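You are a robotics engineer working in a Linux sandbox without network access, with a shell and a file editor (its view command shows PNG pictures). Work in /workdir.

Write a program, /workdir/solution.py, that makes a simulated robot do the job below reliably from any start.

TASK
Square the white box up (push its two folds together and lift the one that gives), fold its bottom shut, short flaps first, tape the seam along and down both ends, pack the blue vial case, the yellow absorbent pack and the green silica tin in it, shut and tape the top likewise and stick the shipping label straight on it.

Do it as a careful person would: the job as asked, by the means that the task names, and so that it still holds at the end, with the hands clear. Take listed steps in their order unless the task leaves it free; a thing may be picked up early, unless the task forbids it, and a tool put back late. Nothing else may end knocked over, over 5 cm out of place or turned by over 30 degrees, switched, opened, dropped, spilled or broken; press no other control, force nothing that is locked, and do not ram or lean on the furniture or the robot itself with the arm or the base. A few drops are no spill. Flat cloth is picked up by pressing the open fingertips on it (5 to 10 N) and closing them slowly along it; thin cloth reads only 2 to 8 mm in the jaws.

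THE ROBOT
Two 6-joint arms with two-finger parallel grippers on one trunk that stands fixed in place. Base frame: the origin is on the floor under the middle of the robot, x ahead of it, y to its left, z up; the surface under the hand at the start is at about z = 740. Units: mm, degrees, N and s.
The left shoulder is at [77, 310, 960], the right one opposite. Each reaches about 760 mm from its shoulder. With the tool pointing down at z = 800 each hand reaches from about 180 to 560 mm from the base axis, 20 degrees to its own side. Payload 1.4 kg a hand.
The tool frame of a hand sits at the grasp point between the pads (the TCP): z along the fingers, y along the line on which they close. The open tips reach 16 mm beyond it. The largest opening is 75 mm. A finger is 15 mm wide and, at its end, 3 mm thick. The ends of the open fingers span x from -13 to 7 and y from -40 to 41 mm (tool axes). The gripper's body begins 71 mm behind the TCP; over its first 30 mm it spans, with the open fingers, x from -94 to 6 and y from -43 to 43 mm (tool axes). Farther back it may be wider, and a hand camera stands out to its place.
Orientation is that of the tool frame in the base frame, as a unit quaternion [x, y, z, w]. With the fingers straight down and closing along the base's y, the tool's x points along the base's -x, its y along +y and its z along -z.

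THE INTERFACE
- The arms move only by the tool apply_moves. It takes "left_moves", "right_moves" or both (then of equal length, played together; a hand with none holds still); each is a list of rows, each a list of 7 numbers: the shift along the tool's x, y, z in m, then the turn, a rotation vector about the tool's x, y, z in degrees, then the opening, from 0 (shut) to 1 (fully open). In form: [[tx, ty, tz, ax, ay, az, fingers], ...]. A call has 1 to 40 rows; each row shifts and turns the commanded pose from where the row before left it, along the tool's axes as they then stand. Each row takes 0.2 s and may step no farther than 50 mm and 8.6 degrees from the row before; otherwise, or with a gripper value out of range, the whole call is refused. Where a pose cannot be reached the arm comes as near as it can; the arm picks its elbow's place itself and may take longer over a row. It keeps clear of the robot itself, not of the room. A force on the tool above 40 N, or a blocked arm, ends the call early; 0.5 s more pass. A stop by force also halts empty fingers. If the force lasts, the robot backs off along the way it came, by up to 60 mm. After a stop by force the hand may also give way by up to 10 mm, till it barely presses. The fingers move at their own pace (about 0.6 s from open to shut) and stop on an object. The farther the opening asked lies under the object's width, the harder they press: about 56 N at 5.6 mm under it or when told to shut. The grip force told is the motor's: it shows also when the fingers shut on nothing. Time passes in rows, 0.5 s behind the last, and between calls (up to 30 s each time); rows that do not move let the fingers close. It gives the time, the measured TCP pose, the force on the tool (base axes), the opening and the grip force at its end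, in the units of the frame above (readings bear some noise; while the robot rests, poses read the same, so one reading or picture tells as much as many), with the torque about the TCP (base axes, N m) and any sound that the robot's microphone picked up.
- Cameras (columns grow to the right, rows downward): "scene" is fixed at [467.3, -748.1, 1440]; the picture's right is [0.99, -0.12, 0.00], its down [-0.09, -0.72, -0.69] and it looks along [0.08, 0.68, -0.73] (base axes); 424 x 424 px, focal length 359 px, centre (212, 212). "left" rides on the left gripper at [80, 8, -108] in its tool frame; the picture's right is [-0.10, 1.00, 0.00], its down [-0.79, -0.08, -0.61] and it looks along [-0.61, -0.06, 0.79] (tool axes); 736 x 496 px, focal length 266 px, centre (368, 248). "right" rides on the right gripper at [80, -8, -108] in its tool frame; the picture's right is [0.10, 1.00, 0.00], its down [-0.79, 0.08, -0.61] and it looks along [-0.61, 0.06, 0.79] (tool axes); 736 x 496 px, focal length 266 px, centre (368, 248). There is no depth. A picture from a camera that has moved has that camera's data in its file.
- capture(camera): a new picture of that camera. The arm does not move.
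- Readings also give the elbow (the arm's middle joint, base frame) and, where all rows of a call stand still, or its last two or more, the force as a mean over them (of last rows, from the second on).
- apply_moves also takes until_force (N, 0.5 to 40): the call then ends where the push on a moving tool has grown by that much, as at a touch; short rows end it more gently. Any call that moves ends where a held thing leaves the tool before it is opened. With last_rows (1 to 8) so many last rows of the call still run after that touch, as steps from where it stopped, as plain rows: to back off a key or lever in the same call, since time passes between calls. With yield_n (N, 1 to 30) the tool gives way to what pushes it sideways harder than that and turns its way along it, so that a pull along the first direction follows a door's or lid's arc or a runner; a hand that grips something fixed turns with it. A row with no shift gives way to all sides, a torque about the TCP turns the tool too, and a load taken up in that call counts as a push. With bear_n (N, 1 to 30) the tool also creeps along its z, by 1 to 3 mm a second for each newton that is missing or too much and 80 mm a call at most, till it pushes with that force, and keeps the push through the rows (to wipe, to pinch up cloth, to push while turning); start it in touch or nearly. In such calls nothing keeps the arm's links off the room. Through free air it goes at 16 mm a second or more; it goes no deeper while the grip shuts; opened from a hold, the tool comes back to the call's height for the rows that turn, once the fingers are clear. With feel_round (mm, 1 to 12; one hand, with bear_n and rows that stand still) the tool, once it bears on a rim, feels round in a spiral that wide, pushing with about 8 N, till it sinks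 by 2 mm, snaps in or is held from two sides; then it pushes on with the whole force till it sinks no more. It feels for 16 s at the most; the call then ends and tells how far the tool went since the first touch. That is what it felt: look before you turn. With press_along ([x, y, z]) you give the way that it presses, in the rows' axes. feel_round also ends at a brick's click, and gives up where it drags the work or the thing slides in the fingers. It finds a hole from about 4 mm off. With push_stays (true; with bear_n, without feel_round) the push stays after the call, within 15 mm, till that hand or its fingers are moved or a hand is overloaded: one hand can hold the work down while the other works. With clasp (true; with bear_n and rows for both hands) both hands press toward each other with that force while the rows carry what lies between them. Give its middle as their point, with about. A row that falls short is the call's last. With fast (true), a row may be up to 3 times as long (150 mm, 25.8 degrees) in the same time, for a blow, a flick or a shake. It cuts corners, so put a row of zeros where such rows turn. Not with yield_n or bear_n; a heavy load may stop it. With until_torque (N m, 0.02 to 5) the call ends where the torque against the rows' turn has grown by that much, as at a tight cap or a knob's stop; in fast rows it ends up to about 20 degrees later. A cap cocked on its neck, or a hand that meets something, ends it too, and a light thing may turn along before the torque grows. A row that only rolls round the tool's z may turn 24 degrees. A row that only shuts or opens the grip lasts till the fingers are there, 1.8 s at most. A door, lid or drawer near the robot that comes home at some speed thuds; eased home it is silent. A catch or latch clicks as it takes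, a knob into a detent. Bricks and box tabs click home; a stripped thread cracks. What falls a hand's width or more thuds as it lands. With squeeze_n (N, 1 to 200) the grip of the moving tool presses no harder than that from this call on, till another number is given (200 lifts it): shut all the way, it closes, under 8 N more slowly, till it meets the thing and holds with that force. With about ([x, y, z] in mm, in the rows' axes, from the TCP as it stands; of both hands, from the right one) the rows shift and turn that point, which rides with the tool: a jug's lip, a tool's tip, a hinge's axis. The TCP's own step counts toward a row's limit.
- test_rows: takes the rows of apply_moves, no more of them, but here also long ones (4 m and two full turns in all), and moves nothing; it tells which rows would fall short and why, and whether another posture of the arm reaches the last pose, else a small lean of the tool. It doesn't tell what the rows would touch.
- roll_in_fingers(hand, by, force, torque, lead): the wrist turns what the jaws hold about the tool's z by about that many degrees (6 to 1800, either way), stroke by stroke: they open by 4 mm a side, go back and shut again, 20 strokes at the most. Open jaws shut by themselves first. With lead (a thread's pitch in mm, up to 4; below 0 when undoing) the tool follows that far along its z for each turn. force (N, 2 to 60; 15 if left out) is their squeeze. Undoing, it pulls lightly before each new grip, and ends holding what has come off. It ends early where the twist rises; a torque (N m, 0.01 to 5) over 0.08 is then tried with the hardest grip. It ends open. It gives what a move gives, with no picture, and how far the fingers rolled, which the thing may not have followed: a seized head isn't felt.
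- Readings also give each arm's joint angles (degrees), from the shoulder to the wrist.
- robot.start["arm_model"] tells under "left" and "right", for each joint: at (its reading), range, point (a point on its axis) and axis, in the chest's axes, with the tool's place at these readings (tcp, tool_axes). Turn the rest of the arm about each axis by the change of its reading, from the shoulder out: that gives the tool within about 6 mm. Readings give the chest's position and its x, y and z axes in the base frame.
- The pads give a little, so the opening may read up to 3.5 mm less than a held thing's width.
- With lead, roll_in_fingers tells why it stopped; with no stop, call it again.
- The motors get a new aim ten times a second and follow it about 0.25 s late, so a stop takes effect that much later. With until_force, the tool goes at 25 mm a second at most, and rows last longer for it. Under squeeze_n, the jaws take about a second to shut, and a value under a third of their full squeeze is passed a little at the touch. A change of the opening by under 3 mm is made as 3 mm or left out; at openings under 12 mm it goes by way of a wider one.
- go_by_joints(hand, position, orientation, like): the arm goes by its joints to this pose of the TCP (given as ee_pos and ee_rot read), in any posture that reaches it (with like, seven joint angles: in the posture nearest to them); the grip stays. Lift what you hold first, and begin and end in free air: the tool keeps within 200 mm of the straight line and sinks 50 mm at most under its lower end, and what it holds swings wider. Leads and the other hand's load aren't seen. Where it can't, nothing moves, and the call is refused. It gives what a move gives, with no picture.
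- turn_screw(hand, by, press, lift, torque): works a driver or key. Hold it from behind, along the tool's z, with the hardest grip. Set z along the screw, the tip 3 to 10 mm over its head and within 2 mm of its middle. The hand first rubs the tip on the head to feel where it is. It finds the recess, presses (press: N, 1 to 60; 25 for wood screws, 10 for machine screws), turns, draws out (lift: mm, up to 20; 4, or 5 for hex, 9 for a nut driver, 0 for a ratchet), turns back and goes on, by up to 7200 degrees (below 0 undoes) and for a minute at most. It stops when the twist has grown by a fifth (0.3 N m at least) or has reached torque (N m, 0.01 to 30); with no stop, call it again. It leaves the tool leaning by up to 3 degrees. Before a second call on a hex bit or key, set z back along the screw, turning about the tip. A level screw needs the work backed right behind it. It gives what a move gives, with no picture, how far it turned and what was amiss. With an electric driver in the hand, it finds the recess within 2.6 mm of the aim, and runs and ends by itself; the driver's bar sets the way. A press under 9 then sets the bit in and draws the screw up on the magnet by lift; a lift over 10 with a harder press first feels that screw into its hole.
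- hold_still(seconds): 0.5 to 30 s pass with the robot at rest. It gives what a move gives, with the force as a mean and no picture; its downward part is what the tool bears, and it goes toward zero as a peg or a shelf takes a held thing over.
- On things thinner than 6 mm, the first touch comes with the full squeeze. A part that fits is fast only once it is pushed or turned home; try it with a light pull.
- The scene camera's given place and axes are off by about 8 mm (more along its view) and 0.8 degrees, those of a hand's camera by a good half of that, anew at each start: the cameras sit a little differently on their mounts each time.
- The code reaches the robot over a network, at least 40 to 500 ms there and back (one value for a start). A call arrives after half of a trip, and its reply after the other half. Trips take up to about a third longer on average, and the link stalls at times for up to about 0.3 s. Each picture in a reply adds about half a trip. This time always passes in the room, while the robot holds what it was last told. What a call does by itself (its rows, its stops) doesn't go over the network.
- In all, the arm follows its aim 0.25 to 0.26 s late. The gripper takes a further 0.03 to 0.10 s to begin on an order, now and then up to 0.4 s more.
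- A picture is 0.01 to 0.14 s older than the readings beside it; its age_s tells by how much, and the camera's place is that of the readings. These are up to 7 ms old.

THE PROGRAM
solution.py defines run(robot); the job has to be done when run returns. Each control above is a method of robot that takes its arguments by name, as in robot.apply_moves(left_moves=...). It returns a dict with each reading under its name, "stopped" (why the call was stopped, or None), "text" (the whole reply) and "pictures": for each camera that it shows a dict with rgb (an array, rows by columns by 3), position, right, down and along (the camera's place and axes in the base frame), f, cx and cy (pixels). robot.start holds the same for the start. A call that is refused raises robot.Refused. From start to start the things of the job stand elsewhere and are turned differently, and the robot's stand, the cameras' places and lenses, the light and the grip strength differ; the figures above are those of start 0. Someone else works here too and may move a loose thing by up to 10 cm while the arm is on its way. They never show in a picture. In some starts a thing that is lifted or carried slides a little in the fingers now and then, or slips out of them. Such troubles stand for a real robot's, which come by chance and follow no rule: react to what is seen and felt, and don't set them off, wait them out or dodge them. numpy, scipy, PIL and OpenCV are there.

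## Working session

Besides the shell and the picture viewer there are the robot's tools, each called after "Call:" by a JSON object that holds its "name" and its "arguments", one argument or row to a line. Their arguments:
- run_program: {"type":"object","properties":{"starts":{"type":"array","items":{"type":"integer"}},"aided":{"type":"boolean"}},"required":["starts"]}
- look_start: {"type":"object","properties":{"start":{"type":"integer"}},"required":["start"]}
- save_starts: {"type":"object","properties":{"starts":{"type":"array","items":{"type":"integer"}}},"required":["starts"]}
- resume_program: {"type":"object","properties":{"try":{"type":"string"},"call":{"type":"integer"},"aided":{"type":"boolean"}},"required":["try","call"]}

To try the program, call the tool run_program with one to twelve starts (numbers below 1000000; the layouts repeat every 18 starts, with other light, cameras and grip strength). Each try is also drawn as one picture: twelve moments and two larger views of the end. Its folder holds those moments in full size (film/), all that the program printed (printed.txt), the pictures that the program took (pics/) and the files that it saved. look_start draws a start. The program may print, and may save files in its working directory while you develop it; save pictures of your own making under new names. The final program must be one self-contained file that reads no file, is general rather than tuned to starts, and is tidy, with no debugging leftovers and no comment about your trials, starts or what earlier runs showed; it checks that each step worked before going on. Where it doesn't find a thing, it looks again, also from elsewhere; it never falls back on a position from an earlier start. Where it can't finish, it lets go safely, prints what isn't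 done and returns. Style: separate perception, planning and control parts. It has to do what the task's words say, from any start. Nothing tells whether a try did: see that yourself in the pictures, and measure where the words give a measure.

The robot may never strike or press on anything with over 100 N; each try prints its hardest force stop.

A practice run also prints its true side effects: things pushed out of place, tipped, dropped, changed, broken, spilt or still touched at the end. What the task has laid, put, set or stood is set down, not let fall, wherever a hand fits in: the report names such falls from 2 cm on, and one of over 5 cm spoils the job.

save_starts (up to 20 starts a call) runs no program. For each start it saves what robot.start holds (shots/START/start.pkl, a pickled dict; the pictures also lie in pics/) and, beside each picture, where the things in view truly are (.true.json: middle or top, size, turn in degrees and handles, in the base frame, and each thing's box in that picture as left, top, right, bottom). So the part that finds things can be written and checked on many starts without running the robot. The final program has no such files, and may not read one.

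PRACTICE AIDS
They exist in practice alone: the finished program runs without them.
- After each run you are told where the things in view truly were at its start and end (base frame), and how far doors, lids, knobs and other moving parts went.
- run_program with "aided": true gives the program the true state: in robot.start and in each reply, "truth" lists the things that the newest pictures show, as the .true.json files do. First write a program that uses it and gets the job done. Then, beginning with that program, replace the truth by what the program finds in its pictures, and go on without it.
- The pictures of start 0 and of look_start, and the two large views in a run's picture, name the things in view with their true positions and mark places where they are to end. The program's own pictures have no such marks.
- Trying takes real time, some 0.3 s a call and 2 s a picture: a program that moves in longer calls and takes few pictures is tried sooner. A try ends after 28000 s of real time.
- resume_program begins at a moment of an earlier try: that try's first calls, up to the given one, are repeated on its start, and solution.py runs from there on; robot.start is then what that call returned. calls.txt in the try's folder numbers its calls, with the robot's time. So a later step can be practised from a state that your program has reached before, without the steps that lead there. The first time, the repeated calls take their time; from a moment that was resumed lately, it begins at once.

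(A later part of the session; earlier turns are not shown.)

```bash
cd /workdir && sed -n 1,260p src/e_planning3.py
```

```text
# --- the recipes ----------------------------------------------------------------------

X, Y = EYE[0], EYE[1]
END_WALL = HALF_LENGTH + HALF_CARD


def resting(hand, outward=0.0):
    return Aim(tool_at(hand, mirrored(hand, (outward - 10, -25, 125, 45, 10, 0))), 1.0)


REST = {hand: resting(hand) for hand in HANDS}


def touch(frame, point, R, into, force=0.0, grip=0.0, down=0.0):
    """The fingertips at a point of a frame, leading with the corner that meets the surface first."""
    x, y, _ = np.tanh(4 * into @ R)
    at = vec(9 * x - 3, 3 * y * (grip == 0), 16)
    return Aim(frame @ placing(at, vec(*point), R), grip, frame.R @ into * force - UP * down, at)


def both(aim_of):
    return {hand: aim_of(hand, SIDE[hand]) for hand in HANDS}


def way(start, goal, bow=0.0, count=4):
    """Places from a start to a goal, on a line that may bow toward the robot or away."""
    shares = np.arange(1, count + 1) / count
    return [start.toward(goal, share).shifted(X * bow * sin(180 * share)) for share in shares]


def past(start, goal, by, turned_by):
    """A place a little beyond a goal, for a thing that trails the fingers."""
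    ahead = goal.p - start.p
    return Frame(goal.p + by * ahead / (np.linalg.norm(ahead) + 3),
                 goal.R @ rot_z(turned_by * np.tanh((goal.yaw - start.yaw) / 3)))


def lying(angle):
    """The place of the box in that of the flat box, when its short walls have come up by an angle."""
    return level(0, 75 - HALF_WIDTH * cos(angle), 90, 0)


def flattened(box):
    """The flat box, also of one that has been opened and has sprung back."""
    return box if box.name == FLAT else Thing(FLAT, box.place @ lying(90 - box.lean).inverse)


@recipe(tilt=(0, 14, 40), apart=(60, 110, 150), near=(-40, 10, 60), bow=(-60, 0, 60))
def dragging(box, goal, tilt, apart, near, bow):
    """Two fingertips press the box flat and slide it over the table."""
    def press(place, height, force=0, toward=None):
        def aim(hand, side):
            point = vec(-near, apart * side, 11 + height)
            aim = touch(Frame(), place @ point, leaning(-25 * side, tilt, -25 * side), -UP, force)
            drag = (toward or place) @ point - place @ point
            return aim._replace(push=aim.push + drag / (np.linalg.norm(drag) + 1) * force * 0.6)
        return both(aim)

    script, flat, clear = Script(), flattened(box), 45 if box.name == FLAT else 30 + 150 * cos(box.lean)
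    beyond = past(flat.place, flattened(box.at(goal)).place, 8, 2.5)
    places = [flat.place, *way(flat.place, beyond, bow)]
    script.add("ready", box.model, **press(flat.place, clear))
    for force in (0, 5):
        script.add("take", flat.model, **press(flat.place, 0, force))
    for place, toward in zip(places, [*places[1:], beyond]):
        script.add("shift", flat.at(place).model, **press(place, 0, 5, toward))
    for height in (0, clear):
        script.add("leave", **press(beyond, height))
    return script


@recipe(left_toward=(-110, -50, -10), left_tilt=(20, 45, 70), right_toward=(10, 55, 120), right_tilt=(20, 42, 70),
        left_roll=(-100, 0, 100), right_roll=(-100, 0, 100), follow=(0, 0.5, 1), near=(-25, 0, 25),
        up=(-15, 10, 30), bow=(-60, 0, 60))
def shifting(carton, goal, left_toward, left_tilt, right_toward, right_tilt, left_roll, right_roll,
             follow, near, up, bow):
    """Two fingertips, one on each end wall, slide the box over the table."""
    lean = {"left": (left_toward, left_tilt, left_toward + left_roll),
            "right": (right_toward, right_tilt, right_toward + right_roll)}

    def hold(place, gap, force=0, raised=0):
        middle = (carton.place.yaw + goal.yaw) / 2
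        turn = rot_z(follow * (place.yaw - middle) + (middle - 90) / 2 - place.yaw)
        point = vec(0, near, carton.attitude.p[2] + up + raised) - X * up * sin(carton.lean) * sin(carton.tip)
        return both(lambda hand, side: touch(place, point + X * side * (END_WALL + gap),
                                             turn @ leaning(*lean[hand]), -side * X, force))

    script, beyond = Script(), past(carton.place, goal, 5, 2.5 * (carton.tip != 90))
    script.add("ready", carton.solid, **hold(carton.place, 28, raised=10))
    script.add("take", carton.solid, **hold(carton.place, 0))
    for place in (carton.place, *way(carton.place, beyond, bow)):
        script.add("shift", carton.at(place).solid, **hold(place, 0, 8))
    script.add("leave", **hold(beyond, 0))
    script.add("leave", carton.at(goal).solid, **hold(goal, 28, raised=10))
    return script


SLACK, UPPER_LAYER = 8.0, 10.2


@recipe(station=((450, 500, 560), (-260, -100, 100), (-25, 0, 25)),
        left_toward=(-115, -90, -50), left_tilt=(20, 28, 36), right_lean=(15, 18, 26), right_forward=(5, 14, 30))
def opening(box, height, left_toward, left_tilt, right_lean, right_forward):
    """One open finger of the right hand pushes its fold toward the other and carries it up by friction.

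    It takes the walls well past square, so that they spring back to about square. The fold gives
    only if that finger is on the upper layer alone and the left hand's on the lower one.
    """
    start = 0 if box.name == FLAT else 90 - box.lean
    floor = flattened(box).place @ Frame(Y * SLACK)

    def raised_to(angle):
        return Carton(BOX, floor @ lying(angle), tip=90, lean=90 - angle)

    def stop(force=0, down=6, back=0, raised=0):
        point = (0, 185 + back, raised + 6 * sin(left_tilt))
        return touch(floor, point, leaning(left_toward, left_tilt), -Y, force, down=down)

    def finger(angle, gap, z, push=ZERO):
        R, tip = axes((tan(right_forward), tan(right_lean), -1), (-1, 0.15, 0)), vec(6, -FULL_OPENING / 2, 16)
        point = vec(0, -35 - 150 * cos(angle) - gap, 150 * sin(angle) + z)
        return Aim(floor @ placing(tip, point, R), 1.0, floor.R @ push, tip)

    def fold(angle, force, raised=0):
        return finger(angle, 0, 3.5 + raised, vec(0, cos(angle), -sin(angle)) * force)

    script, away = Script(), SLACK + 14
    script.add("ready", box.model, left=stop(0, 0, 0, 35), right=finger(start, away, 40))
    script.add("sound", box.model, left=stop(0, 0), right=finger(start, away, min(height, 1)))
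    script.add("sound", left=stop(), right=finger(start, away, min(height, 1), -4 * UP))
    for gap, force in ((12, 0), (-6, 0), (0, 10 * (start < 15))):
        script.add("take", left=stop(force), right=finger(start, gap, height, Y * force))
    for angle, force in ((9, 12), (9, 28), (16, 22), (28, 14), (45, 9), (60, 8), (75, 8), (90, 8)):
        if angle > start:
            script.add("lift" if angle < 50 else "raise", left=stop(force * cos(angle)), right=fold(angle, force))
    script.add("clear", raised_to(90).model, left=stop(0, 0, 8, 0))
    script.add("clear", raised_to(90).model, left=stop(0, 0, 20, 40))
    script.add("rest", raised_to(135).model, left=REST["left"])
    script.add("shear", right=fold(105, 8))
    for angle, force, raised in ((120, 6, 0), (132, 5, 0), (141, 5, 0), (128, 4, 0), (112, 2, 0),
                                 (96, 0, 0), (84, 0, 12), (84, 0, 40)):
        script.add("over", right=fold(angle, force, raised))
    script.result = raised_to(85)
    return script.then(standing_up(script.result, y=np.clip(script.result.place.p[1], -100, 60)))


reopening = opening.given(height=-6).at(((450, 500, 560), (-240, -80, 110), (65, 90, 115)))


@recipe(station=((470, 510, 570), (-170, -20, 130), (65, 90, 115)),
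        x=(380, 402, 470), y=(-170, -10, 130), yaw=(62, 90, 118), pitch=(7, 15, 22), last=(14, 19, 27),
        lift=(25, 45, 70), up=(-8, 6, 25), deep=(17, 23, 34))
def standing_up(carton, x, y, yaw, pitch, last, lift, up, deep, sole=1.0):
    """Both hands pinch the short flaps that face the robot and turn that end up.

    The wrists cannot turn all the way, so the box is rested on an edge, at the height called its sole,
    and the flaps swing in a light grip for the last part.
    """
    grasp = axes((0, sin(pitch), -cos(pitch)), Y)

    def pinch(box, grip, back=0, raised=0, turn=0):
        return both(lambda hand, side: Aim(box.frame.raised(raised) @ Frame(
            (side * HALF_LENGTH - up * sin(box.lean), -up * cos(box.lean), SHORT_HINGE + FLAP - deep + back), rot_x(turn) @ grasp), grip))

    def tipped(tip):
        box = replace(carton, lean=0.0, tip=tip)
        shift = HALF_WIDTH * (1 - cos(tip)) + box.depth * sin(tip)
        return box.at(level(x, y, yaw) @ Frame(Y * shift))

    script = Script()
    script.add("ready", carton.solid, **pinch(carton, 0.6, 68, 15))
    script.add("take", carton.solid, **pinch(carton, 0.6, 55))
    script.add("take", carton.without(*SHORT_FLAPS), False, **pinch(carton, 0.6))
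    for share in np.linspace(0, 1, 7):
        box = replace(carton, lean=0.0, tip=90 + (last - 90) * share,
                      place=carton.place.toward(tipped(last).place, share))
        height = lift + (18 - lift) * share
        script.add("turn", box.at(box.place.raised(height)).solid, **pinch(box, 0, raised=height))
    script.add("rest", **pinch(tipped(last), 0, raised=sole))
    for tip in np.linspace(last, 0, 3)[1:]:
        script.add("swing", tipped(tip).solid, **pinch(tipped(tip), 0, raised=sole - 2, turn=tip - last))
    script.add("leave", tipped(0).solid, **pinch(tipped(0), 0.5, 68, turn=-last - 15))
    script.result = tipped(0)
    return script.then(folding_short(tipped(0)))


FOLDING_STATION = ((380, 425, 470), (-170, -10, 130), (62, 90, 118))
TAPING_STATION = ((460, 497, 535), (-215, -178, -140), (130, 138, 146))
TAPE_END = 54.0
# A flap that has been folded by some angle springs back to about this share of it.
KEPT = 0.42
# The way along each flap's hinge to the robot, for a short flap, or to the left, for a long one.
TOWARD = (-1, 1, 1, -1)


def bending(carton, hand, flap, angle, along, pitch, deep, flipped, outward=0.0):
    """A hand pinches a flap and turns it about its hinge. Pushed instead, the light box would slide or shear."""
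    toward = TOWARD[flap]
    pointing = vec(-toward * sin(pitch), 0, -cos(pitch))
    grasp = Frame((toward * along, 0, FLAP - deep), axes(pointing, (1 - 2 * flipped) * toward * np.cross(pointing, Y)))
    script, start, end = Script(), carton.flaps[flap], KEPT * angle

    def add(name, angle, grip, back=0, **other):
        box = carton.folded(angle, flap)
        script.add(name, box.model if back else box.without(flap), False,
                   **{hand: Aim((box.hinge(flap, angle) @ grasp).backed(back), grip)}, **other)

    add("ready", start, 0.6, 70, **{OTHER[hand]: resting(OTHER[hand], outward)})
    add("take", start, 0.6)
    for step in (*np.linspace(start, angle, 5), (angle + end) / 2, end):
        add("bend", step, 0.0)
    add("bend", end, 0.5)
    add("leave", end, 0.5, 70)
    script.result = carton.expected(end, flap)
    return script


bending_short = recipe(FOLDING_STATION, angle=(36, 42, 50), along=(-45, -10, 25), pitch=(22, 40, 55), deep=(16, 20, 26),
                       flipped=[False])(bending)
bending_long = recipe(angle=(72, 82, 84), along=(78, 88, 92), pitch=(30, 55, 75), deep=(16, 20, 28),
                      outward=(0, 25, 50), flipped=[False, True])(bending)
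splaying = recipe(FOLDING_STATION, angle=[-18], along=(0, 60, 92), pitch=(0, 30, 70), deep=(16, 20, 28),
                  outward=(0, 25, 50), flipped=[False, True])(bending)


def on_flap(carton, flap, R, along, angle, force=0, out=HALF_CARD, radius=57):
    """A fingertip on the outside of a flap, with the tool's axes given in those of the box."""
    hinge = replace(carton, lean=0.0).hinge(flap, angle)
    return touch(hinge, (TOWARD[flap] * along, out, radius), hinge.R.T @ carton.frame.R @ R, -Y, force)


@recipe(station=FOLDING_STATION, forward=(2, 8, 16), near=(-25, -8, 20))
def folding_short(carton, forward, near):
    """Each short flap, already bent, is pushed deep into the box, so that it springs back to about level."""
    def add(name, hands, angle, tilt=32, **how):
        script.add(name, carton.without(*SHORT_FLAPS), **{hand: on_flap(
            carton, HANDS.index(hand), axes((-SIDE[hand] * tan(tilt), -tan(forward), -1), SIDE[hand] * X),
            near, angle, **how) for hand in hands})

    script = Script()
    add("ready", HANDS, 0, out=28, radius=105)
    add("fold", HANDS, 0, out=15)
    for angle, force in ((20, 0), (45, 3), (70, 4), (100, 4), (130, 4)):
        add("fold", HANDS, angle, force=force)
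    for hand, (angle, tilt) in product(HANDS, ((145, 20), (160, 8), (170, 7), (160, 8), (145, 20), (130, 35))):
        add("fold", [hand], angle, tilt, force=2)
    for angle, radius in ((100, 57), (60, 57), (30, 110)):
        add("leave", HANDS, angle, radius=radius)
    script.result = carton.expected(85, *SHORT_FLAPS)
    return script


@recipe(right_along=(-40, -15, 40), right_slant=(-0.1, 0.3, 0.9), right_tilt=(15, 30, 50),
        left_along=(-10, 15, 50), left_slant=(0, 0.15, 0.6), left_tilt=(35, 52, 68))
def folding_long(carton, right_along, right_slant, right_tilt, left_along, left_slant, left_tilt):
    """Both long flaps, already bent, are pushed level. The fingertips leave outward, lest they clasp the rising flaps."""
    right, left = (right_slant, -sin(right_tilt), -cos(right_tilt)), (-sin(left_tilt), left_slant, -cos(left_tilt))
```

```bash
cd /workdir && cat dev/mk.py dev/harness.py dev/x1.py; ls runs/127_start57 | head -50
```

```text
"""mk.py [FIRST [LAST]] [-s run/tag] [-x extra.py] [-raw] [-final]"""
import sys,glob,base64,zlib,pickle,re
A=sys.argv[1:]; src=''.join(open(f).read() for f in sorted(glob.glob('/workdir/src/[a-y]_*.py')))
def opt(k):
    if k in A: i=A.index(k); v=A[i+1]; del A[i:i+2]; return v
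st,ex=opt('-s'),opt('-x'); N=[int(a) for a in A if a.isdigit()]
if '-final' not in A:
    S=None
    if st:
        r,tag=st.split('/'); d=glob.glob(f'/workdir/runs/{r}*')[0]
        if tag[0]=='l':
            exec(open('/workdir/dev/lib.py').read()); o=loads(open(f'{d}/look{int(tag[1:]):03d}.pkl','rb').read(),Proxy.__new__(Proxy)); b=dumps((o['n'],o['job']))
        else: b=open(f'{d}/cp_{tag}.pkl','rb').read()
        S=base64.b64encode(zlib.compress(b)).decode()
        print(d.split('/')[-1],re.findall(rf'== {tag} call \d+',open(glob.glob(d+'/log.txt')[0] if glob.glob(d+'/log.txt') else d+'/printed.txt').read()))
    src+=open('/workdir/dev/harness.py').read()+f'STATE={S!r}\nFIRST={N[0] if N else 0}\nLAST={N[1] if len(N)>1 else 99}\nRAW={"-raw" in A}\nEXTRA={(open(ex).read() if ex else None)!r}\n'
open('/workdir/solution.py','w').write(src); compile(src,'solution.py','exec')


# ---- development harness ----
import pickle,sys,types,time,base64,io,traceback,zlib
np.set_printoptions(precision=1,suppress=True,linewidth=200)
class Proxy:
    def __init__(s,robot,n=0): s.robot=robot; s.n=n; s.start=robot.start; s.Refused=robot.Refused; s.truth={}; s.clock=0
    def __getattr__(s,name):
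        f=getattr(s.robot,name)
        def call(**k):
            s.n+=1; o=f(**k); t=o.get('truth') or []; t=t['things'] if isinstance(t,dict) else t
            s.clock=o.get('clock',s.clock)
            if name=='capture':
                for x in t: s.truth[x['name']]=dict(x,n=s.n)
            if o.get('heard') or o.get('stopped'): print(f'  [{s.n}] heard',o.get('heard'),'stopped',o.get('stopped'))
            odd=[l for l in o.get('text','').split('\n') if l and not l.startswith(("stops so far",'left_','right_','clock','chest','truth','heard','left joints','right joints','stopped'))] if name!='capture' else []
            if odd: print(f'  [{s.n}] TEXT',' '.join(odd)[:300])
            return o
        return call
def _new(c): return object.__new__(c)
class _P(pickle.Pickler):
    def persistent_id(s,o):
        if isinstance(o,Proxy): return 'robot'
        if isinstance(o,(type,types.FunctionType)) and globals().get(o.__name__) is o and o.__module__==__name__: return o.__name__
    def reducer_override(s,o):
        if isinstance(o,Thing): return type(o),tuple(getattr(o,f) for f in o.__dataclass_fields__)
        if isinstance(o,(Load,Aim,Block,Balls)): return type(o),tuple(o)
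        if isinstance(o,Frame): return Frame,(o.p,o.R)
        if isinstance(o,(Job,Eyes,Bench)): return _new,(type(o),),o.__dict__
        if isinstance(o,Arms): return _new,(Arms,),{**o.__dict__,'reply':{k:v for k,v in o.reply.items() if k not in('pictures','truth')}}
        return NotImplemented
class _U(pickle.Unpickler):
    robot=None
    def persistent_load(s,i): return s.robot if i=='robot' else thing_at if i=='Thing' else (lambda *a:Load(*a[:2])) if i=='Load' else globals()[i]
def dumps(o): b=io.BytesIO(); _P(b).dump(o); return b.getvalue()
def loads(b,robot=None): u=_U(io.BytesIO(b)); u.robot=robot; return u.load()
def f3(p): return f'({p.p[0]:.0f},{p.p[1]:.0f},{p.yaw:.0f})'
def show(t): return f3(t.place)+' SIDE'*getattr(t,'on_side',0)+(f' tip{t.tip:.0f} lean{t.lean:.0f} {np.round(t.flaps).astype(int).tolist()}'.replace(', ',',') if t.name==BOX else '')
def true_of(name,T,n):
    T={k:v for k,v in T.items() if v['n']>n-4}; V=np.array
    if name in (BOX,FLAT):
        if 'white box' not in T: return ''
        if name==FLAT: return f3(level(*T['white box']['centre'][:2],T['white box']['yaw']+90)@Frame((0,-75,0)))
        W={k:T['white box %s wall'%k] for k in ('right','back','left') if 'white box %s wall'%k in T}; F=V(T['white box']['centre'],float)
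        if not W: return 'no wall'
        z=-unit(next(iter(W.values()))['axis'])
        if 'back' in W: e=unit(V(W['back']['pivot'],float)-W['back']['centre']); c=(F+W['back']['centre'])/2
        elif 'right' in W: e=unit(V(W['right']['pivot'])-F); c=F+W['right']['centre']-W['right']['pivot']
        else: h=V(W['left']['pivot'],float)-W['left']['centre']; c=F+h; e=unit(F+2*h-W['left']['pivot'])
        fl=' '.join(f"{k.split()[2][0]}{k.split()[3][0]}{v.get('now',0):.0f}" for k,v in T.items() if k.endswith('flap') and abs(v.get('now',0))>3)
        return f"({c[0]:.0f},{c[1]:.0f},{bearing(e[1],e[0])%180:.0f}) z{c[2]:.0f} tip{np.degrees(np.arccos(z[2])):.0f} wall{next(iter(W.values())).get('now',0):.0f} {fl}"
    k={GUN:'red tape gun',LEAFLET:'box leaflet'}.get(name,name)
    if k not in T: return ''
    f=level(*T[k]['centre'][:2],T[k]['yaw']+90*(name==FEEDER))
    return f3(f@Frame((37.5,8.5,0)) if name==GUN else f)+f" z{T[k]['centre'][2]:.0f}"
COL='marg1 tab1 body1 fing1 marg2 tab2 body2 fing2 arms held edge'.split()
def why(pl,script,lim=3):
    own,oth=pl.shortfalls(script); names=[n for n,r in script.items() for _ in r]; o=[]
    for j in range(own.shape[1]):
        i=own[:,j].argmax()
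        if own[i,j]>lim: o.append(f'{COL[j]}@{names[i]}{i}={own[i,j]:.0f}')
    for j in range(oth.shape[1]):
        i=oth[:,j].argmax()
        if oth[i,j]>lim and pl.names[j] not in ITEM_SIZE: o.append(f'{pl.names[j][-6:]}/{i%4}@{names[i//4]}{i//4}={oth[i,j]:.0f}')
    return ' '.join(o)
WHY_SHIFT=False; R_=None; LOOKS={}
def instrument():
    find,plan,look=Bench.find,Planner.plan,Eyes.look
    def find2(s,name,views,others=()):
        t=time.process_time(); was=s.things.get(name); ok=find(s,name,views,others)
        if R_.n>45 or not ok: print(f'  [{R_.n}] {name[-6:]}',show(s.things[name]) if ok else 'NOT FOUND, guess '+(show(was) if was else ''),'T',true_of(name,R_.truth,R_.n),f'{time.process_time()-t:.0f}s')
        return ok
    def plan2(s,rec,*mv):
        t=time.process_time(); w=rec.write
        while hasattr(w,'func'): w=w.func
        try: p=plan(s,rec,*mv)
        except Trouble:
            p=s._tune(rec,rec.station,ITEM_SIZE); print(' FAIL',w.__name__,f3(p.place or s.thing.place),why(s,p.script)); raise
        if p.place and WHY_SHIFT: h=s._tune(rec,None,ITEM_SIZE); print('   here',f3(s.thing.place),why(s,h.script))
        print(f' {w.__name__}','->'+f3(p.place) if p.place else '',f'w{p.worst:.1f} {time.process_time()-t:.0f}s',[k[-4:] for k in p.in_the_way] or '',why(s,p.script)); return p
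    def look2(s,*names,**k):
        vs=look(s,*names,**k)
        if s.scene is not None:
            d=dict(n=R_.n,job=JOB,views=[(v.name,{**v.picture,'rgb':cv2.imencode('.jpg',v.rgb,[1,97])[1]},v.camera,cv2.imencode('.png',v.free)[1],v.white) for v in vs],things=dict(JOB.things),truth=dict(R_.truth),tools={h:s.arms.tool(h) for h in HANDS},load=dict(s.arms.load),bench=(JOB.bench.near,JOB.bench.right,JOB.bench.left))
            open(f'look{R_.n:03d}.pkl','wb').write(dumps(d))
        return vs
    play=Arms._play
    def play2(s,tracks,options):
        try: return play(s,tracks,options)
        finally:
            f=sys._getframe(2)
            while f.f_code.co_name in('follow','grip','travel','move'): f=f.f_back
            o=f'{R_.n} {f.f_code.co_name} {len(next(iter(tracks.values())))}r'
            for h in tracks:
                a=tracks[h][-1]; t=s.tool(h); o+=f" | {h[0]} at {(a.tool@a.at).round().astype(int)} off {t@a.at-a.tool@a.at} {t.apart(a.tool)[1]:.0f}d ask {a.push.round().astype(int)} push {s.pushing(h,a.at).round().astype(int)} F {np.round(s.reply[h+'_force']).astype(int)} w {s.width(h):.1f}"
            open('moves.txt','a').write(' '.join(o.split()).replace('[ ','[')+'\n')
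    Arms._play=play2
    rec=Job.recover
    def logged(name):
        f=globals()[name]
        def g(*a): r=f(*a); print(f'  [{R_.n}]',name,r); return r
        globals()[name]=g
    logged('slide_in_jaws'); logged('fit_across')
    def rec2(s): checkpoint(f'r{R_.n}'); return rec(s)
    Job.recover=rec2
    Bench.find,Planner.plan,Eyes.look=find2,plan2,look2
def checkpoint(tag):
    open(f'cp_{tag}.pkl','wb').write(dumps((R_.n,JOB))); print(f'== {tag} call {R_.n} t={R_.clock:.0f}',flush=True)
def snap(tag=''):
    JOB.eyes.look(); print(f'  [{R_.n}] {tag}',true_of(BOX,R_.truth,R_.n))
def run(robot):
    global R_,JOB
    R_=Proxy(robot); instrument()
    import builtins
    def say(*a,**k):
        t=' '.join(map(str,a)); open('log.txt','a').write(t+'\n')
        if EXTRA or t.startswith(('A try','ERR',' FAIL','Giving','END')): builtins.print((f'[{R_.n}] ' if not EXTRA else '')+t[:230],flush=True)
    globals()['print']=say
    if STATE: R_.n,JOB=loads(zlib.decompress(base64.b64decode(STATE)),R_)
    else: JOB=Job(R_)
    job=JOB
    JOB.__dict__.setdefault('movable',set(ITEM_SIZE))
    if isinstance(JOB.packed,set): JOB.packed={k:Item(k,Frame()) for k in JOB.packed}
    try:
        if EXTRA: exec(EXTRA,globals(),) 
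        for k,(what,step) in enumerate(job.steps()):
            if FIRST<=k<LAST:
                checkpoint(k); print('  ',what)
                job.persist(step) if hasattr(job,'persist') and not RAW else step()
        checkpoint(min(LAST,99)); print('END',f'cpu {time.process_time():.0f}')
    except Exception:
        e=sys.exc_info(); print('ERR',repr(e[1])[:200],[f'{f.name}:{f.lineno}' for f in traceback.extract_tb(e[2])][1:]); checkpoint('err')
recipe=JOB.make_room(opening.given(height=UPPER_LAYER), FLAT); script=recipe(JOB.things[FLAT]); A=JOB.arms
A.reply=R_.start; R_.n=81
A.aim={'right':script['raise'][-1].aims['right'],'left':REST['left']}; A.told={h:A._command(h,A.aim[h]) for h in HANDS}
JOB.things.pop(FLAT); JOB.bench.put(script.result)
def st():
    a=A.aim['right']; print('   off',JOB.tip_of('right')-a.tool@a.at,'push',A.pushing('right',a.at)); snap()
st()
A.move(6,3,right=script['shear'][0].aims['right']._replace(push=script['shear'][0].aims['right'].push*7/8)); st()
for p in script['over'][:3]: A.follow([p],6); st()
calls.txt
cp_0.pkl
cp_1.pkl
cp_err.pkl
cp_r106.pkl
cp_r116.pkl
cp_r126.pkl
cp_r136.pkl
cp_r86.pkl
cp_r96.pkl
film
film.png
log.txt
look033.pkl
look037.pkl
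look043.pkl
look049.pkl
look053.pkl
look057.pkl
look063.pkl
look069.pkl
look073.pkl
look086.pkl
look096.pkl
look106.pkl
look116.pkl
look126.pkl
look136.pkl
look146.pkl
moves.txt
pics
printed.txt
solution.py
```

```bash
cd /workdir && export OMP_NUM_THREADS=1 && python dev/mk.py 1 3 -s 127_start57/r86 && cat runs/127_start57/log.txt | sed -n 1,60p | cut -c1-200; cat runs/127_start57/moves.txt | tail -n +14 | head -40 | cut -c1-260; grep -h "square_up" runs/127_start6*/moves.txt | cut -c1-200
```

```text
127_start57 ['== r86 call 86']
== 0 call 0 t=0
   find the things
== 1 call 29 t=53
   square the box up
 opening  w2.9 4s ['case', ' tin'] 
 setting_aside  w0.0 0s  
  [37] ca tin NOT FOUND, guess (481,-208,1) T (482,-202,-80) z758 0s
  [43] ca tin NOT FOUND, guess (481,-208,1) T (482,-202,-80) z758 0s
  [49] l case (416,455,0) T (399,455,2) z759 0s
 opening  w2.9 1s [' tin'] 
 setting_aside  w0.0 0s  
  [53] ca tin (481,-207,1) T (482,-202,-80) z758 0s
  [57] ca tin (482,-208,1) T (482,-202,-80) z758 0s
  [69] ca tin (446,-430,1) T (448,-423,-79) z758 0s
 opening  w2.9 0s  
  [73] at box (498,48,9) T (492,52,10) 0s
  [86] box (476,193,99) tip90 lean59 [0,0,0,0] T (459,196,100) z783 tip90 wall31  12s
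A try failed, as the box has sprung back too far.
== r86 call 86 t=177
  [96] box (467,192,98) tip90 lean57 [0,0,0,0] T (459,196,100) z783 tip90 wall31  4s
 FAIL opening (467,192,98) marg1@over16=59 marg2@raise9=12 arms@over16=8 xtures/0@over16=11
A try failed, as there is no room to work on the box.
== r96 call 96 t=203
  [106] box (465,193,99) tip90 lean57 [0,0,0,0] T (459,196,100) z783 tip90 wall31  4s
 FAIL opening (465,193,99) marg1@over16=58 marg2@raise9=12 arms@over16=9 xtures/0@over16=11
A try failed, as there is no room to work on the box.
== r106 call 106 t=232
  [116] box (465,193,99) tip90 lean57 [0,0,0,0] T (459,196,100) z783 tip90 wall31  4s
 FAIL opening (465,193,99) marg1@over16=58 marg2@raise9=12 arms@over16=9 xtures/0@over16=11
A try failed, as there is no room to work on the box.
== r116 call 116 t=262
  [126] box (465,192,99) tip90 lean57 [0,0,0,0] T (459,196,100) z783 tip90 wall31  4s
 FAIL opening (465,192,99) marg1@over16=58 marg2@raise9=11 arms@over16=8 xtures/0@over16=11
A try failed, as there is no room to work on the box.
== r126 call 126 t=293
  [136] box (465,193,99) tip90 lean57 [0,0,0,0] T (459,196,100) z783 tip90 wall31  4s
 FAIL opening (465,193,99) marg1@over16=58 marg2@raise9=12 arms@over16=9 xtures/0@over16=11
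A try failed, as there is no room to work on the box.
== r136 call 136 t=324
  [146] box (465,193,99) tip90 lean57 [0,0,0,0] T (459,196,100) z783 tip90 wall31  4s
 FAIL opening (465,193,99) marg1@over16=58 marg2@raise9=12 arms@over16=9 xtures/0@over16=11
A try failed, as there is no room to work on the box.
ERR Trouble('7 tries in a row failed') ['persist:2585']
== err call 146 t=356
40 pick_up 2r | l at [478 342 774] off [-1.4 -1.1 -4.1] 0d ask [0 0 0] push [-1 0 8] F [-2 -1 -3] w 50.0
41 move_thing 16r | l at [419 455 774] off [-1. -0.6 -1.4] 0d ask [0 0 0] push [0 0 4] F [3 1 -3] w 50.0
44 put_down 4r | l at [419 455 754] off [-1.8 -0.2 0.5] 0d ask [0 0 0] push [0 0 -1] F [1 -1 0] w 50.0
45 put_down 2r | l at [419 455 754] off [-1.4 -0.8 -0.2] 0d ask [0 0 0] push [0 0 0] F [-2 0 0] w 74.9
46 put_down 7r | l at [399 455 826] off [-3. -0.5 -2.7] 0d ask [0 0 0] push [0 -1 5] F [1 0 -3] w 74.9
50 prepare 10r | r at [466 -208 822] off [-2.3 -0.1 -1. ] 1d ask [0 0 0] push [0 0 1] F [-3 0 1] w 74.9 | l at [319 222 984] off [-0.2 0.2 1.3] 0d ask [0 0 0] push [2 -1 -3] F [2 0 1] w 74.9
54 prepare 1r | r at [466 -207 822] off [-1. 0.7 -0.1] 0d ask [0 0 0] push [0 0 0] F [-4 -1 0] w 74.9 | l at [319 222 984] off [-0.2 0.2 1.3] 0d ask [0 0 0] push [2 -1 -3] F [1 0 1] w 74.9
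55 pick_up 4r | r at [473 -207 793] off [-1.6 1.6 -0.1] 0d ask [0 0 0] push [0 0 0] F [-3 -1 0] w 74.9
58 pick_up 6r | r at [485 -207 750] off [-2.4 2.1 -0.8] 0d ask [0 0 0] push [0 0 1] F [-2 0 1] w 74.9
59 pick_up 2r | r at [485 -207 750] off [-0.4 1.9 -0.3] 0d ask [0 0 0] push [0 0 1] F [2 1 3] w 46.5
60 pick_up 2r | r at [485 -207 770] off [-0.2 1.2 -3.3] 0d ask [0 0 0] push [-1 0 6] F [0 0 -3] w 46.5
61 move_thing 16r | r at [449 -430 770] off [-0.4 -0.2 1.4] 1d ask [0 0 0] push [0 0 -2] F [-2 2 0] w 46.5
64 put_down 4r | r at [449 -430 750] off [-1.5 0.2 1.8] 0d ask [0 0 0] push [1 0 -3] F [0 0 1] w 46.5
65 put_down 2r | r at [449 -430 750] off [-1.7 0.6 1.1] 0d ask [0 0 0] push [1 0 -3] F [0 -1 0] w 74.5
66 put_down 7r | r at [429 -430 822] off [-1. 0.8 -3.3] 0d ask [0 0 0] push [-1 1 6] F [0 0 -2] w 74.5
70 prepare 20r | l at [463 241 777] off [-3.2 -0.8 -0.3] 1d ask [0 0 0] push [0 0 2] F [-3 -1 1] w 0.0 | r at [532 -117 801] off [-0.1 0.5 1.1] 0d ask [0 0 0] push [0 1 -1] F [-3 0 1] w 74.5
74 prepare 1r | l at [464 241 777] off [-1.5 0. -0. ] 1d ask [0 0 0] push [0 0 1] F [-4 0 1] w 0.0 | r at [535 -118 801] off [1.2 0.7 2.1] 1d ask [0 0 0] push [0 1 -1] F [-4 0 1] w 74.5
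75 lift_fold 12r | l at [467 238 743] off [-1.6 1. -0.5] 0d ask [0 0 -6] push [0 0 -6] F [0 0 8] w 0.0 | r at [530 -149 741] off [-1.5 0.2 0.8] 0d ask [0 0 -4] push [0 0 -6] F [-3 0 9] w 74.2
76 lift_fold 13r | l at [467 238 743] off [-1.7 -2.9 1. ] 0d ask [2 -10 -6] push [1 -9 -5] F [-3 8 8] w 0.0 | r at [526 -127 752] off [-0.4 6. 0.9] 1d ask [-2 10 0] push [-2 8 2] F [-2 -7 1] w 74.9
77 lift_fold 8r | l at [467 238 743] off [-2.1 -0.1 -0.6] 0d ask [0 0 -6] push [0 1 -5] F [1 2 7] w 0.0 | r at [528 -139 752] off [0.6 0.6 -1.9] 0d ask [0 0 0] push [-2 -2 4] F [-1 0 -1] w 74.5
78 lift_fold 10r | l at [467 238 743] off [-2. -3.2 0.8] 1d ask [2 -10 -6] push [1 -8 -5] F [-1 10 7] w 0.0 | r at [526 -127 751] off [-3.5 5.4 -0.1] 1d ask [-2 10 0] push [-2 8 2] F [-2 -7 0] w 74.9
79 lift_fold 30r | l at [467 238 743] off [-1.9 -2.3 0.6] 0d ask [1 -6 -6] push [1 -5 -5] F [2 6 8] w 0.0 | r at [519 -84 850] off [-5.1 -5.2 -8.3] 2d ask [-1 6 -6] push [-2 6 0] F [5 -6 2] w 74.9
80 square_up 35r | l at [464 258 783] off [-2.9 -4.1 -2.5] 1d ask [0 0 0] push [0 4 6] F [0 -1 -1] w 0.0 | r at [502 21 894] off [-3.7 -5.5 -0.4] 2d ask [0 0 -8] push [2 3 -11] F [-3 -3 12] w 74.2
81 square_up 16r | l at [319 222 984] off [-3.4 -1.1 -1.3] 0d ask [0 0 0] push [0 0 0] F [0 1 1] w 74.9
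83 square_up 55r | r at [505 5 933] off [-0. -0.5 -0.5] 0d ask [0 0 0] push [0 0 0] F [-5 -2 -2] w 74.5
89 withdraw 2r | l at [316 221 982] off [0. 0. 0.] 0d ask [0 0 0] push [0 0 0] F [0 0 -1] w 74.9
90 withdraw 10r | l at [274 243 1047] off [0.1 0.5 -0.8] 0d ask [0 0 0] push [-1 0 2] F [-1 0 -2] w 74.9
91 withdraw 2r | r at [510 37 954] off [-1. 0.2 -0.9] 0d ask [0 0 0] push [0 0 1] F [2 1 2] w 74.5
92 withdraw 10r | r at [481 0 1019] off [1.8 0.8 -1.7] 0d ask [0 0 0] push [-1 -1 2] F [0 0 -2] w 74.5
93 let_go 12r | l at [319 222 984] off [-0.5 1.2 0.3] 0d ask [0 0 0] push [1 0 -2] F [0 0 2] w 74.9 | r at [319 -222 984] off [-1. 0.4 0.6] 0d ask [0 0 0] push [1 0 -2] F [2 1 2] w 74.5
99 withdraw 2r | l at [319 223 984] off [0.2 0.4 -0.4] 0d ask [0 0 0] push [0 0 1] F [0 0 -2] w 74.9
100 withdraw 10r | l at [277 245 1049] off [0.7 0.8 -0.4] 0d ask [0 0 0] push [-1 0 1] F [1 -1 0] w 74.9
101 withdraw 2r | r at [318 -222 983] off [0.3 0.5 0.2] 0d ask [0 0 0] push [0 0 0] F [-1 1 -1] w 74.5
102 withdraw 10r | r at [276 -243 1048] off [1.7 -0.6 -1. ] 0d ask [0 0 0] push [-2 -1 4] F [0 1 -2] w 74.5
103 let_go 4r | l at [319 222 984] off [-1.7 1. 2.1] 0d ask [0 0 0] push [4 -2 -8] F [-1 1 1] w 74.9 | r at [319 -222 984] off [-1. -0.9 0.9] 0d ask [0 0 0] push [2 1 -4] F [1 -1 3] w 74.5
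109 withdraw 2r | l at [318 223 986] off [-0. 0. 0.4] 0d ask [0 0 0] push [1 0 -1] F [-1 1 -1] w 74.9
110 withdraw 10r | l at [276 245 1050] off [0.9 0.7 -0.2] 0d ask [0 0 0] push [0 0 1] F [0 -1 -2] w 74.9
111 withdraw 2r | r at [319 -223 985] off [-0.5 0.2 -0.1] 0d ask [0 0 0] push [0 0 0] F [0 0 0] w 74.5
112 withdraw 11r | r at [277 -245 1049] off [0.8 -0.4 -0. ] 0d ask [0 0 0] push [0 0 1] F [0 1 -2] w 74.5
113 let_go 4r | l at [319 222 984] off [-2.2 0.7 1.3] 0d ask [0 0 0] push [3 -2 -6] F [0 0 1] w 74.9 | r at [319 -222 984] off [-0.2 1. 0.6] 1d ask [0 0 0] push [1 0 -1] F [0 -1 1] w 74.5
75 square_up 35r | l at [431 136 783] off [1. -2.2 -2.4] 0d ask [0 0 0] push [0 3 5] F [0 -1 -2] w 0.0 | r at [469 -101 894] off [-2.7 -13.9 -1.7] 3d ask [0 0 -8] push [0 4 -9] F [-2 -4 12] w 75.0
76 square_up 12r | l at [319 222 984] off [2.7 -2.4 -0.8] 1d ask [0 0 0] push [-4 3 7] F [3 1 2] w 75.0
78 square_up 55r | r at [472 -117 933] off [0.4 0.9 -1.4] 0d ask [0 0 0] push [0 0 2] F [0 0 0] w 75.0
71 square_up 35r | l at [495 142 783] off [-2.2 -1.1 -2.3] 0d ask [0 0 0] push [-1 3 4] F [0 -1 -3] w 0.0 | r at [473 -97 893] off [-4.2 -5.8 -0.3] 2d ask [0 0 -8] push [1 2 -11] F [-2 -3 16] w 74.8
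72 square_up 13r | l at [319 222 984] off [-1.3 0.2 -1.9] 0d ask [0 0 0] push [-1 1 3] F [2 0 2] w 75.0
74 square_up 55r | r at [472 -113 933] off [1.6 0.2 -2.2] 0d ask [0 0 0] push [-1 -1 3] F [1 0 -2] w 75.0
51 square_up 35r | l at [516 117 783] off [-1. -2.5 -0.5] 1d ask [0 0 0] push [1 2 1] F [5 -1 -1] w 0.0 | r at [506 -123 894] off [-3.8 -9.1 -0.8] 3d ask [0 0 -8] push [0 3 -9] F [-1 -3 11] w 75.0
52 square_up 18r | l at [319 222 984] off [-1.9 -1.9 1.1] 1d ask [0 0 0] push [2 0 -4] F [1 0 1] w 75.0
54 square_up 55r | r at [505 -139 933] off [-0.8 0.8 -1.3] 1d ask [0 0 0] push [-1 -1 2] F [-4 -1 -2] w 75.0
80 square_up 35r | l at [505 96 783] off [-1.6 -2. -1.1] 0d ask [0 0 0] push [0 2 2] F [-3 0 -1] w 0.0 | r at [460 -139 894] off [-7.6 -12.9 -0.5] 3d ask [0 0 -8] push [1 4 -12] F [-3 -4 15] w 74.7
81 square_up 20r | l at [319 222 984] off [0.1 0.7 -1.3] 0d ask [0 0 0] push [-1 1 3] F [2 1 2] w 74.7
83 square_up 55r | r at [457 -155 933] off [-1.4 -0.5 -1.6] 0d ask [0 0 0] push [-1 -1 2] F [-1 1 -2] w 75.1
62 square_up 35r | l at [583 205 783] off [-0.6 -1.4 -1.2] 0d ask [0 0 0] push [-1 2 2] F [-5 0 -1] w 0.0 | r at [507 -23 894] off [-3.7 0.1 1. ] 1d ask [0 0 -8] push [2 1 -11] F [-4 -1 12] w 74.6
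63 square_up 21r | l at [319 222 984] off [1.4 -0.3 -1.6] 1d ask [0 0 0] push [-2 1 5] F [2 -1 2] w 74.9
65 square_up 55r | r at [502 -38 933] off [0.7 -0.6 -1.3] 0d ask [0 0 0] push [-1 0 2] F [-1 0 -1] w 74.9
51 square_up 35r | l at [396 270 783] off [-2.3 0.6 -1.8] 0d ask [0 0 0] push [-1 1 3] F [0 -1 -2] w 0.0 | r at [502 55 894] off [-3.1 -2. 1.6] 1d ask [0 0 -8] push [1 2 -11] F [-4 -5 14] w 74.5
52 square_up 12r | l at [319 222 984] off [-0.2 -1.3 0.2] 1d ask [0 0 0] push [0 1 0] F [1 0 1] w 75.0
54 square_up 55r | r at [509 41 933] off [-0.5 2.4 -0.5] 1d ask [0 0 0] push [-1 -1 1] F [2 1 1] w 75.0
53 square_up 35r | l at [545 30 783] off [-2.4 -2.8 -0.3] 0d ask [0 0 0] push [0 2 2] F [7 -3 -1] w 0.0 | r at [477 -201 894] off [-4.6 -10.1 -1.7] 3d ask [0 0 -8] push [1 3 -9] F [-2 -2 9] w 74.8
54 square_up 16r | l at [319 222 984] off [-2.3 -3.6 -2.5] 1d ask [0 0 0] push [-2 2 6] F [1 -1 2] w 75.1
56 square_up 55r | r at [473 -216 933] off [-1.4 -1.4 -2.3] 0d ask [0 0 0] push [-1 0 3] F [0 1 -1] w 74.8
53 square_up 35r | l at [429 255 783] off [0. -3.9 -2. ] 1d ask [0 0 0] push [0 5 6] F [3 1 -1] w 0.0 | r at [485 21 894] off [-2.5 -17.1 -1.3] 4d ask [0 0 -8] push [1 5 -12] F [-4 -6 14] w 75.1
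54 square_up 13r | l at [319 222 984] off [-0.4 -1.1 -0.8] 0d ask [0 0 0] push [-1 1 2] F [2 0 2] w 74.8
56 square_up 55r | r at [489 6 933] off [0.2 1.1 -0.4] 0d ask [0 0 0] push [-1 -1 1] F [1 1 -1] w 75.1
```

```bash
cd /workdir && cat runs/128_start57/log.txt | cut -c1-200; cat runs/128_start57/moves.txt | cut -c1-250; cat src/f_control.py
```

```text
 opening  w2.9 1s  
   off [-1.2 -5.   0.1] push [  1.6   2.5 -10.7]
  [84]  (476,133,102) z818 tip90 wall89 
   off [ -6.7 -16.1 -12.7] push [-0.  -0.2 -1.7]
  [88]  (462,181,100) z792 tip90 wall40 
   off [ -4.3 -18.  -12.9] push [-0.1 -0.4 -0.4]
  [92]  (462,181,100) z792 tip90 wall40 
   off [ -2.8 -19.1 -10.4] push [ 0.3  0.3 -1.5]
  [96]  (462,183,100) z790 tip90 wall38 
   off [ -1.2 -21.5 -10.3] push [ 0.2  0.4 -1.7]
  [100]  (462,186,100) z782 tip90 wall30 
== 99 call 100 t=178
END cpu 2
85 <module> 7r | r at [494 60 888] off [-6.7 -16.1 -12.7] 4d ask [0 -2 -7] push [0 0 -2] F [-5 -4 -1] w 74.5
89 <module> 7r | r at [489 95 873] off [-4.3 -18. -12.9] 4d ask [0 -3 -5] push [0 0 0] F [-5 -5 -1] w 74.5
93 <module> 6r | r at [485 120 855] off [-2.8 -19.1 -10.4] 4d ask [1 -3 -4] push [0 0 -2] F [4 2 1] w 74.5
97 <module> 4r | r at [482 136 838] off [-1.2 -21.5 -10.3] 5d ask [1 -4 -3] push [0 0 -2] F [3 3 1] w 74.5


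# ======================================================================================
# Control
# ======================================================================================

# What a hand carries: the thing as it lay, and the tool's frame in that of the thing.
Load = namedtuple("Load", "thing grasp")


class Arms:
    """Moves both arms by true poses of their tools, allowing for their soft, offset joints."""

    def __init__(self, robot):
        self.robot, self.reply = robot, robot.start
        self.offsets = {hand: np.zeros(6) for hand in HANDS}
        self.load, self.heard = dict.fromkeys(HANDS), ""
        self.aim = {hand: Aim(self.tool(hand), 1.0) for hand in HANDS}
        self.told = {hand: tool_at(hand, self.readings(hand)) for hand in HANDS}

    # --- readings ---

    def readings(self, hand):
        j, side = self.reply[hand + "_joint angles"], -SIDE[hand]
        return vec(side * j[0], j[1], j[3], j[4], side * (j[5] - 90), side * j[6])

    def joints(self, hand):
        return self.readings(hand) + self.offsets[hand]

    def tool(self, hand):
        return tool_at(hand, self.joints(hand))

    def width(self, hand):
        return self.reply[hand + "_grip_width"]

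    def lag(self, hand):
        """How far the working point of a hand is from its aim."""
        aim = self.aim[hand]
        return np.linalg.norm(self.tool(hand) @ aim.at - aim.tool @ aim.at)

    def borne(self):
        """The upward force on both hands together, as the motors tell it."""
        return sum(self.reply[hand + "_force"][2] for hand in HANDS)

    def pushing(self, hand, at=FINGERTIP):
        """The force that the hand exerts, judged by how far its joints give."""
        give = np.radians(joints_at(hand, self.told[hand]) - self.readings(hand))
        trust = 1 / vec(1.2, 1.2, 1.2, 0.1, 0.1, 0.08)
        levers = jacobian(hand, self.joints(hand), self.tool(hand) @ at).T
        return np.linalg.lstsq(levers * trust[:, None], JOINT_STIFFNESS * give * trust, rcond=None)[0]

    def shape(self, hand, q=None, grip=None):
        q = self.joints(hand) if q is None else q
        shape = arm_shape(hand, q, self.width(hand) / FULL_OPENING if grip is None else grip)
        if self.load[hand]:
            thing, grasp = self.load[hand]
            shape = balls(shape, carried(tool_at(hand, q) @ grasp.inverse, bulk(thing.form)))
        return shape

    def shape_and_shadow(self, hand, q, grip):
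        """The arm's shape, with a ball on the floor under the middle of what it carries."""
        shape = self.shape(hand, q, grip)
        if self.load[hand]:
            shape = balls(shape, ((tool_at(hand, q) @ self.load[hand].grasp.inverse).p * vec(1, 1, 0), 15))
        return shape

    def recalibrate(self, offsets):
        self.offsets = offsets
        for hand in HANDS:
            q = joints_at(hand, self.told[hand]) + offsets[hand]
            self.aim[hand] = Aim(tool_at(hand, q), self.aim[hand].grip)

    def anchor(self, hand):
        """Makes the robot's own idea of the commanded pose the same as the one kept here."""
        told = self.told[hand]
        self._call(self.robot.go_by_joints, hand=hand, position=told.p.tolist(),
                   orientation=Rotation.from_matrix(told.R).as_quat().tolist(),
                   like=list(self.reply[hand + "_joint angles"]))

    def relax(self, *hands):
        """Makes the hands aim for where they are."""
        for hand in hands:
            self.aim[hand] = Aim(self.tool(hand), self.aim[hand].grip)
            self.told[hand] = tool_at(hand, self.readings(hand))
            with suppress(Trouble):
                self.anchor(hand)

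    # --- moves ---

    def move(self, step=30.0, turn=6.0, squeeze=None, **ways):
        """Leads each named hand straight through its aims, in step with the other one."""
        ways = {hand: [as_aim(aim) for aim in (way if isinstance(way, list) else [way])]
                for hand, way in ways.items()}
        tracks = {hand: [self.aim[hand]] for hand in ways}
        for k in range(max(map(len, ways.values()))):
            legs = {hand: (tracks[hand][-1], way[min(k, len(way) - 1)]) for hand, way in ways.items()}
            count = max(rows_needed(a, b, step, turn) for a, b in legs.values())
            for hand, (a, b) in legs.items():
                tracks[hand] += [between(a, b, (i + 1) / count) for i in range(count)]
        self._play({hand: track[1:] for hand, track in tracks.items()}, {"squeeze_n": squeeze} if squeeze else {})

    def follow(self, poses, step=6.0, turn=3.0, squeeze=None):
        """Goes through the poses of a script."""
        ways = {hand: [self.aim[hand]] for hand in HANDS if any(hand in pose.aims for pose in poses)}
        for pose, (hand, way) in product(poses, ways.items()):
            way.append(pose.aims.get(hand, way[-1]))
        self.move(step, turn, squeeze, **{hand: way[1:] for hand, way in ways.items()})

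    def grip(self, squeeze=200, **grips):
        self.move(squeeze=squeeze, **{hand: [self.aim[hand]._replace(grip=grip)] * 2
                                      for hand, grip in grips.items()})

    def withdraw(self, hand):
        """Lets go of whatever is in the fingers, and draws the hand back as far as its joints allow."""
        self.grip(**{hand: min(self.width(hand) + 14, FULL_OPENING) / FULL_OPENING})
        tool = self.aim[hand].tool
        for away in (tool.backed(80), tool.backed(40).raised(40), tool.raised(50), tool.backed(30)):
            if joint_margin(joints_at(hand, away)) > 3:
                self.move(8, **{hand: away})
                return

    def travel(self, blocks, **goals):
        """Takes each named hand to its aim through free air."""
        goals = {hand: as_aim(goal) for hand, goal in goals.items()}
        goals = {hand: between(self.aim[hand], goal, 1.0) for hand, goal in goals.items()}
        routes = self._routes(blocks, goals)
        for stage in [routes] if self._fit_together(routes, goals) else [[r] for r in routes]:
            count = max(len(way) for _, way in stage)
            self.move(step=45, turn=7.5, **{
                hand: [Aim(tool_at(hand, way[min(k, len(way) - 1)]), goals[hand].grip)
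                       for k in range(count)] for hand, way in stage})

    def _routes(self, blocks, goals):
        """The ways of the hands, in an order in which they can be gone one after the other."""
        failure = None
        for order in (list(goals), list(goals)[::-1])[:len(goals)]:
            at, routes = {hand: joints_at(hand, self.aim[hand].tool) for hand in HANDS}, []
            try:
                for hand in order:
                    goal, other = joints_at(hand, goals[hand].tool), OTHER[hand]
                    if joint_margin(goal) < 0:
                        raise Trouble(f"the {hand} hand cannot reach its goal")
                    shape_at = partial(self.shape_and_shadow, hand, grip=goals[hand].grip)
                    route = Route(hand, self.offsets[hand], shape_at, blocks,
                                  guarded(other, at[other], self.shape(other, at[other])), at[hand], goal)
                    if route.ends[1][1] < -3:
                        raise Trouble(f"the {hand} hand has no room at its goal")
                    way = route.find()
                    routes.append((hand, np.vstack([joint_line(a, b, 6) for a, b in zip(way, way[1:])])))
                    at[hand] = goal
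                return routes
            except Trouble as trouble:
                failure = trouble
        raise failure

    def _fit_together(self, routes, goals):
        if len(routes) < 2:
            return True
        apart = []
        for k in range(max(len(way) for _, way in routes)):
            at = {hand: way[min(k, len(way) - 1)] for hand, way in routes}
            apart.append(gap_between(*(guarded(hand, q, self.shape(hand, q, goals[hand].grip)) for hand, q in at.items())))
        return min(apart) >= min(2 * TRAVEL_GAP, apart[0], apart[-1])

    def _command(self, hand, aim):
        """The pose to tell the robot for an aim."""
        burden = 0.0
        if self.load[hand]:
            thing, grasp = self.load[hand]
            burden = jacobian(hand, joints_at(hand, aim.tool), (aim.tool @ grasp.inverse).p)[2] * thing.holding.weight
        q = told_joints(hand, aim, self.offsets[hand], burden)
        if joint_margin(q) < 0:
            raise Trouble(f"the {hand} hand cannot reach {aim.tool.p.round()}")
        return tool_at(hand, q)

    def _play(self, tracks, options):
        commands = {hand: [self.told[hand]] + [self._command(hand, aim) for aim in track]
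                    for hand, track in tracks.items()}
        count, self.heard = len(next(iter(tracks.values()))), ""
        for first in range(0, count, 40):
            part = range(first, min(first + 40, count))
            rows = {hand + "_moves": [row(*commands[hand][k:k + 2], tracks[hand][k].grip) for k in part]
                    for hand in tracks}
            self._call(self.robot.apply_moves, **rows, **options)
            for hand in tracks:
                self.aim[hand], self.told[hand] = tracks[hand][part[-1]], commands[hand][part[-1] + 1]
            self.heard += str(self.reply.get("heard") or "")
            stopped = self.reply["stopped"]
            if stopped or "out of reach" in self.reply["text"]:
                self.relax(*tracks)
                raise Trouble(f"a move was stopped: {stopped}" if stopped else "an arm fell short of its aim")

    def _call(self, control, **arguments):
        try:
            self.reply = control(**arguments)
        except self.robot.Refused as refusal:
            raise Trouble(f"the robot refused a move: {refusal}") from refusal


def as_aim(goal):
    return goal if isinstance(goal, Aim) else Aim(goal)


def rows_needed(a, b, step, turn):
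    distance, angle = a.tool.apart(b.tool)
    return int(max(1, np.ceil(max(distance / step, angle / turn, np.linalg.norm(b.push - a.push) / 3))))


def between(a, b, share):
    return Aim(a.tool.toward(b.tool, share), a.grip if b.grip is None else b.grip,
               a.push + (b.push - a.push) * share, a.at + (b.at - a.at) * share)


def row(before, after, grip):
    change = before.inverse @ after
    return [*(change.p / 1000).tolist(), *turn_of(change.R).tolist(), float(grip)]
```

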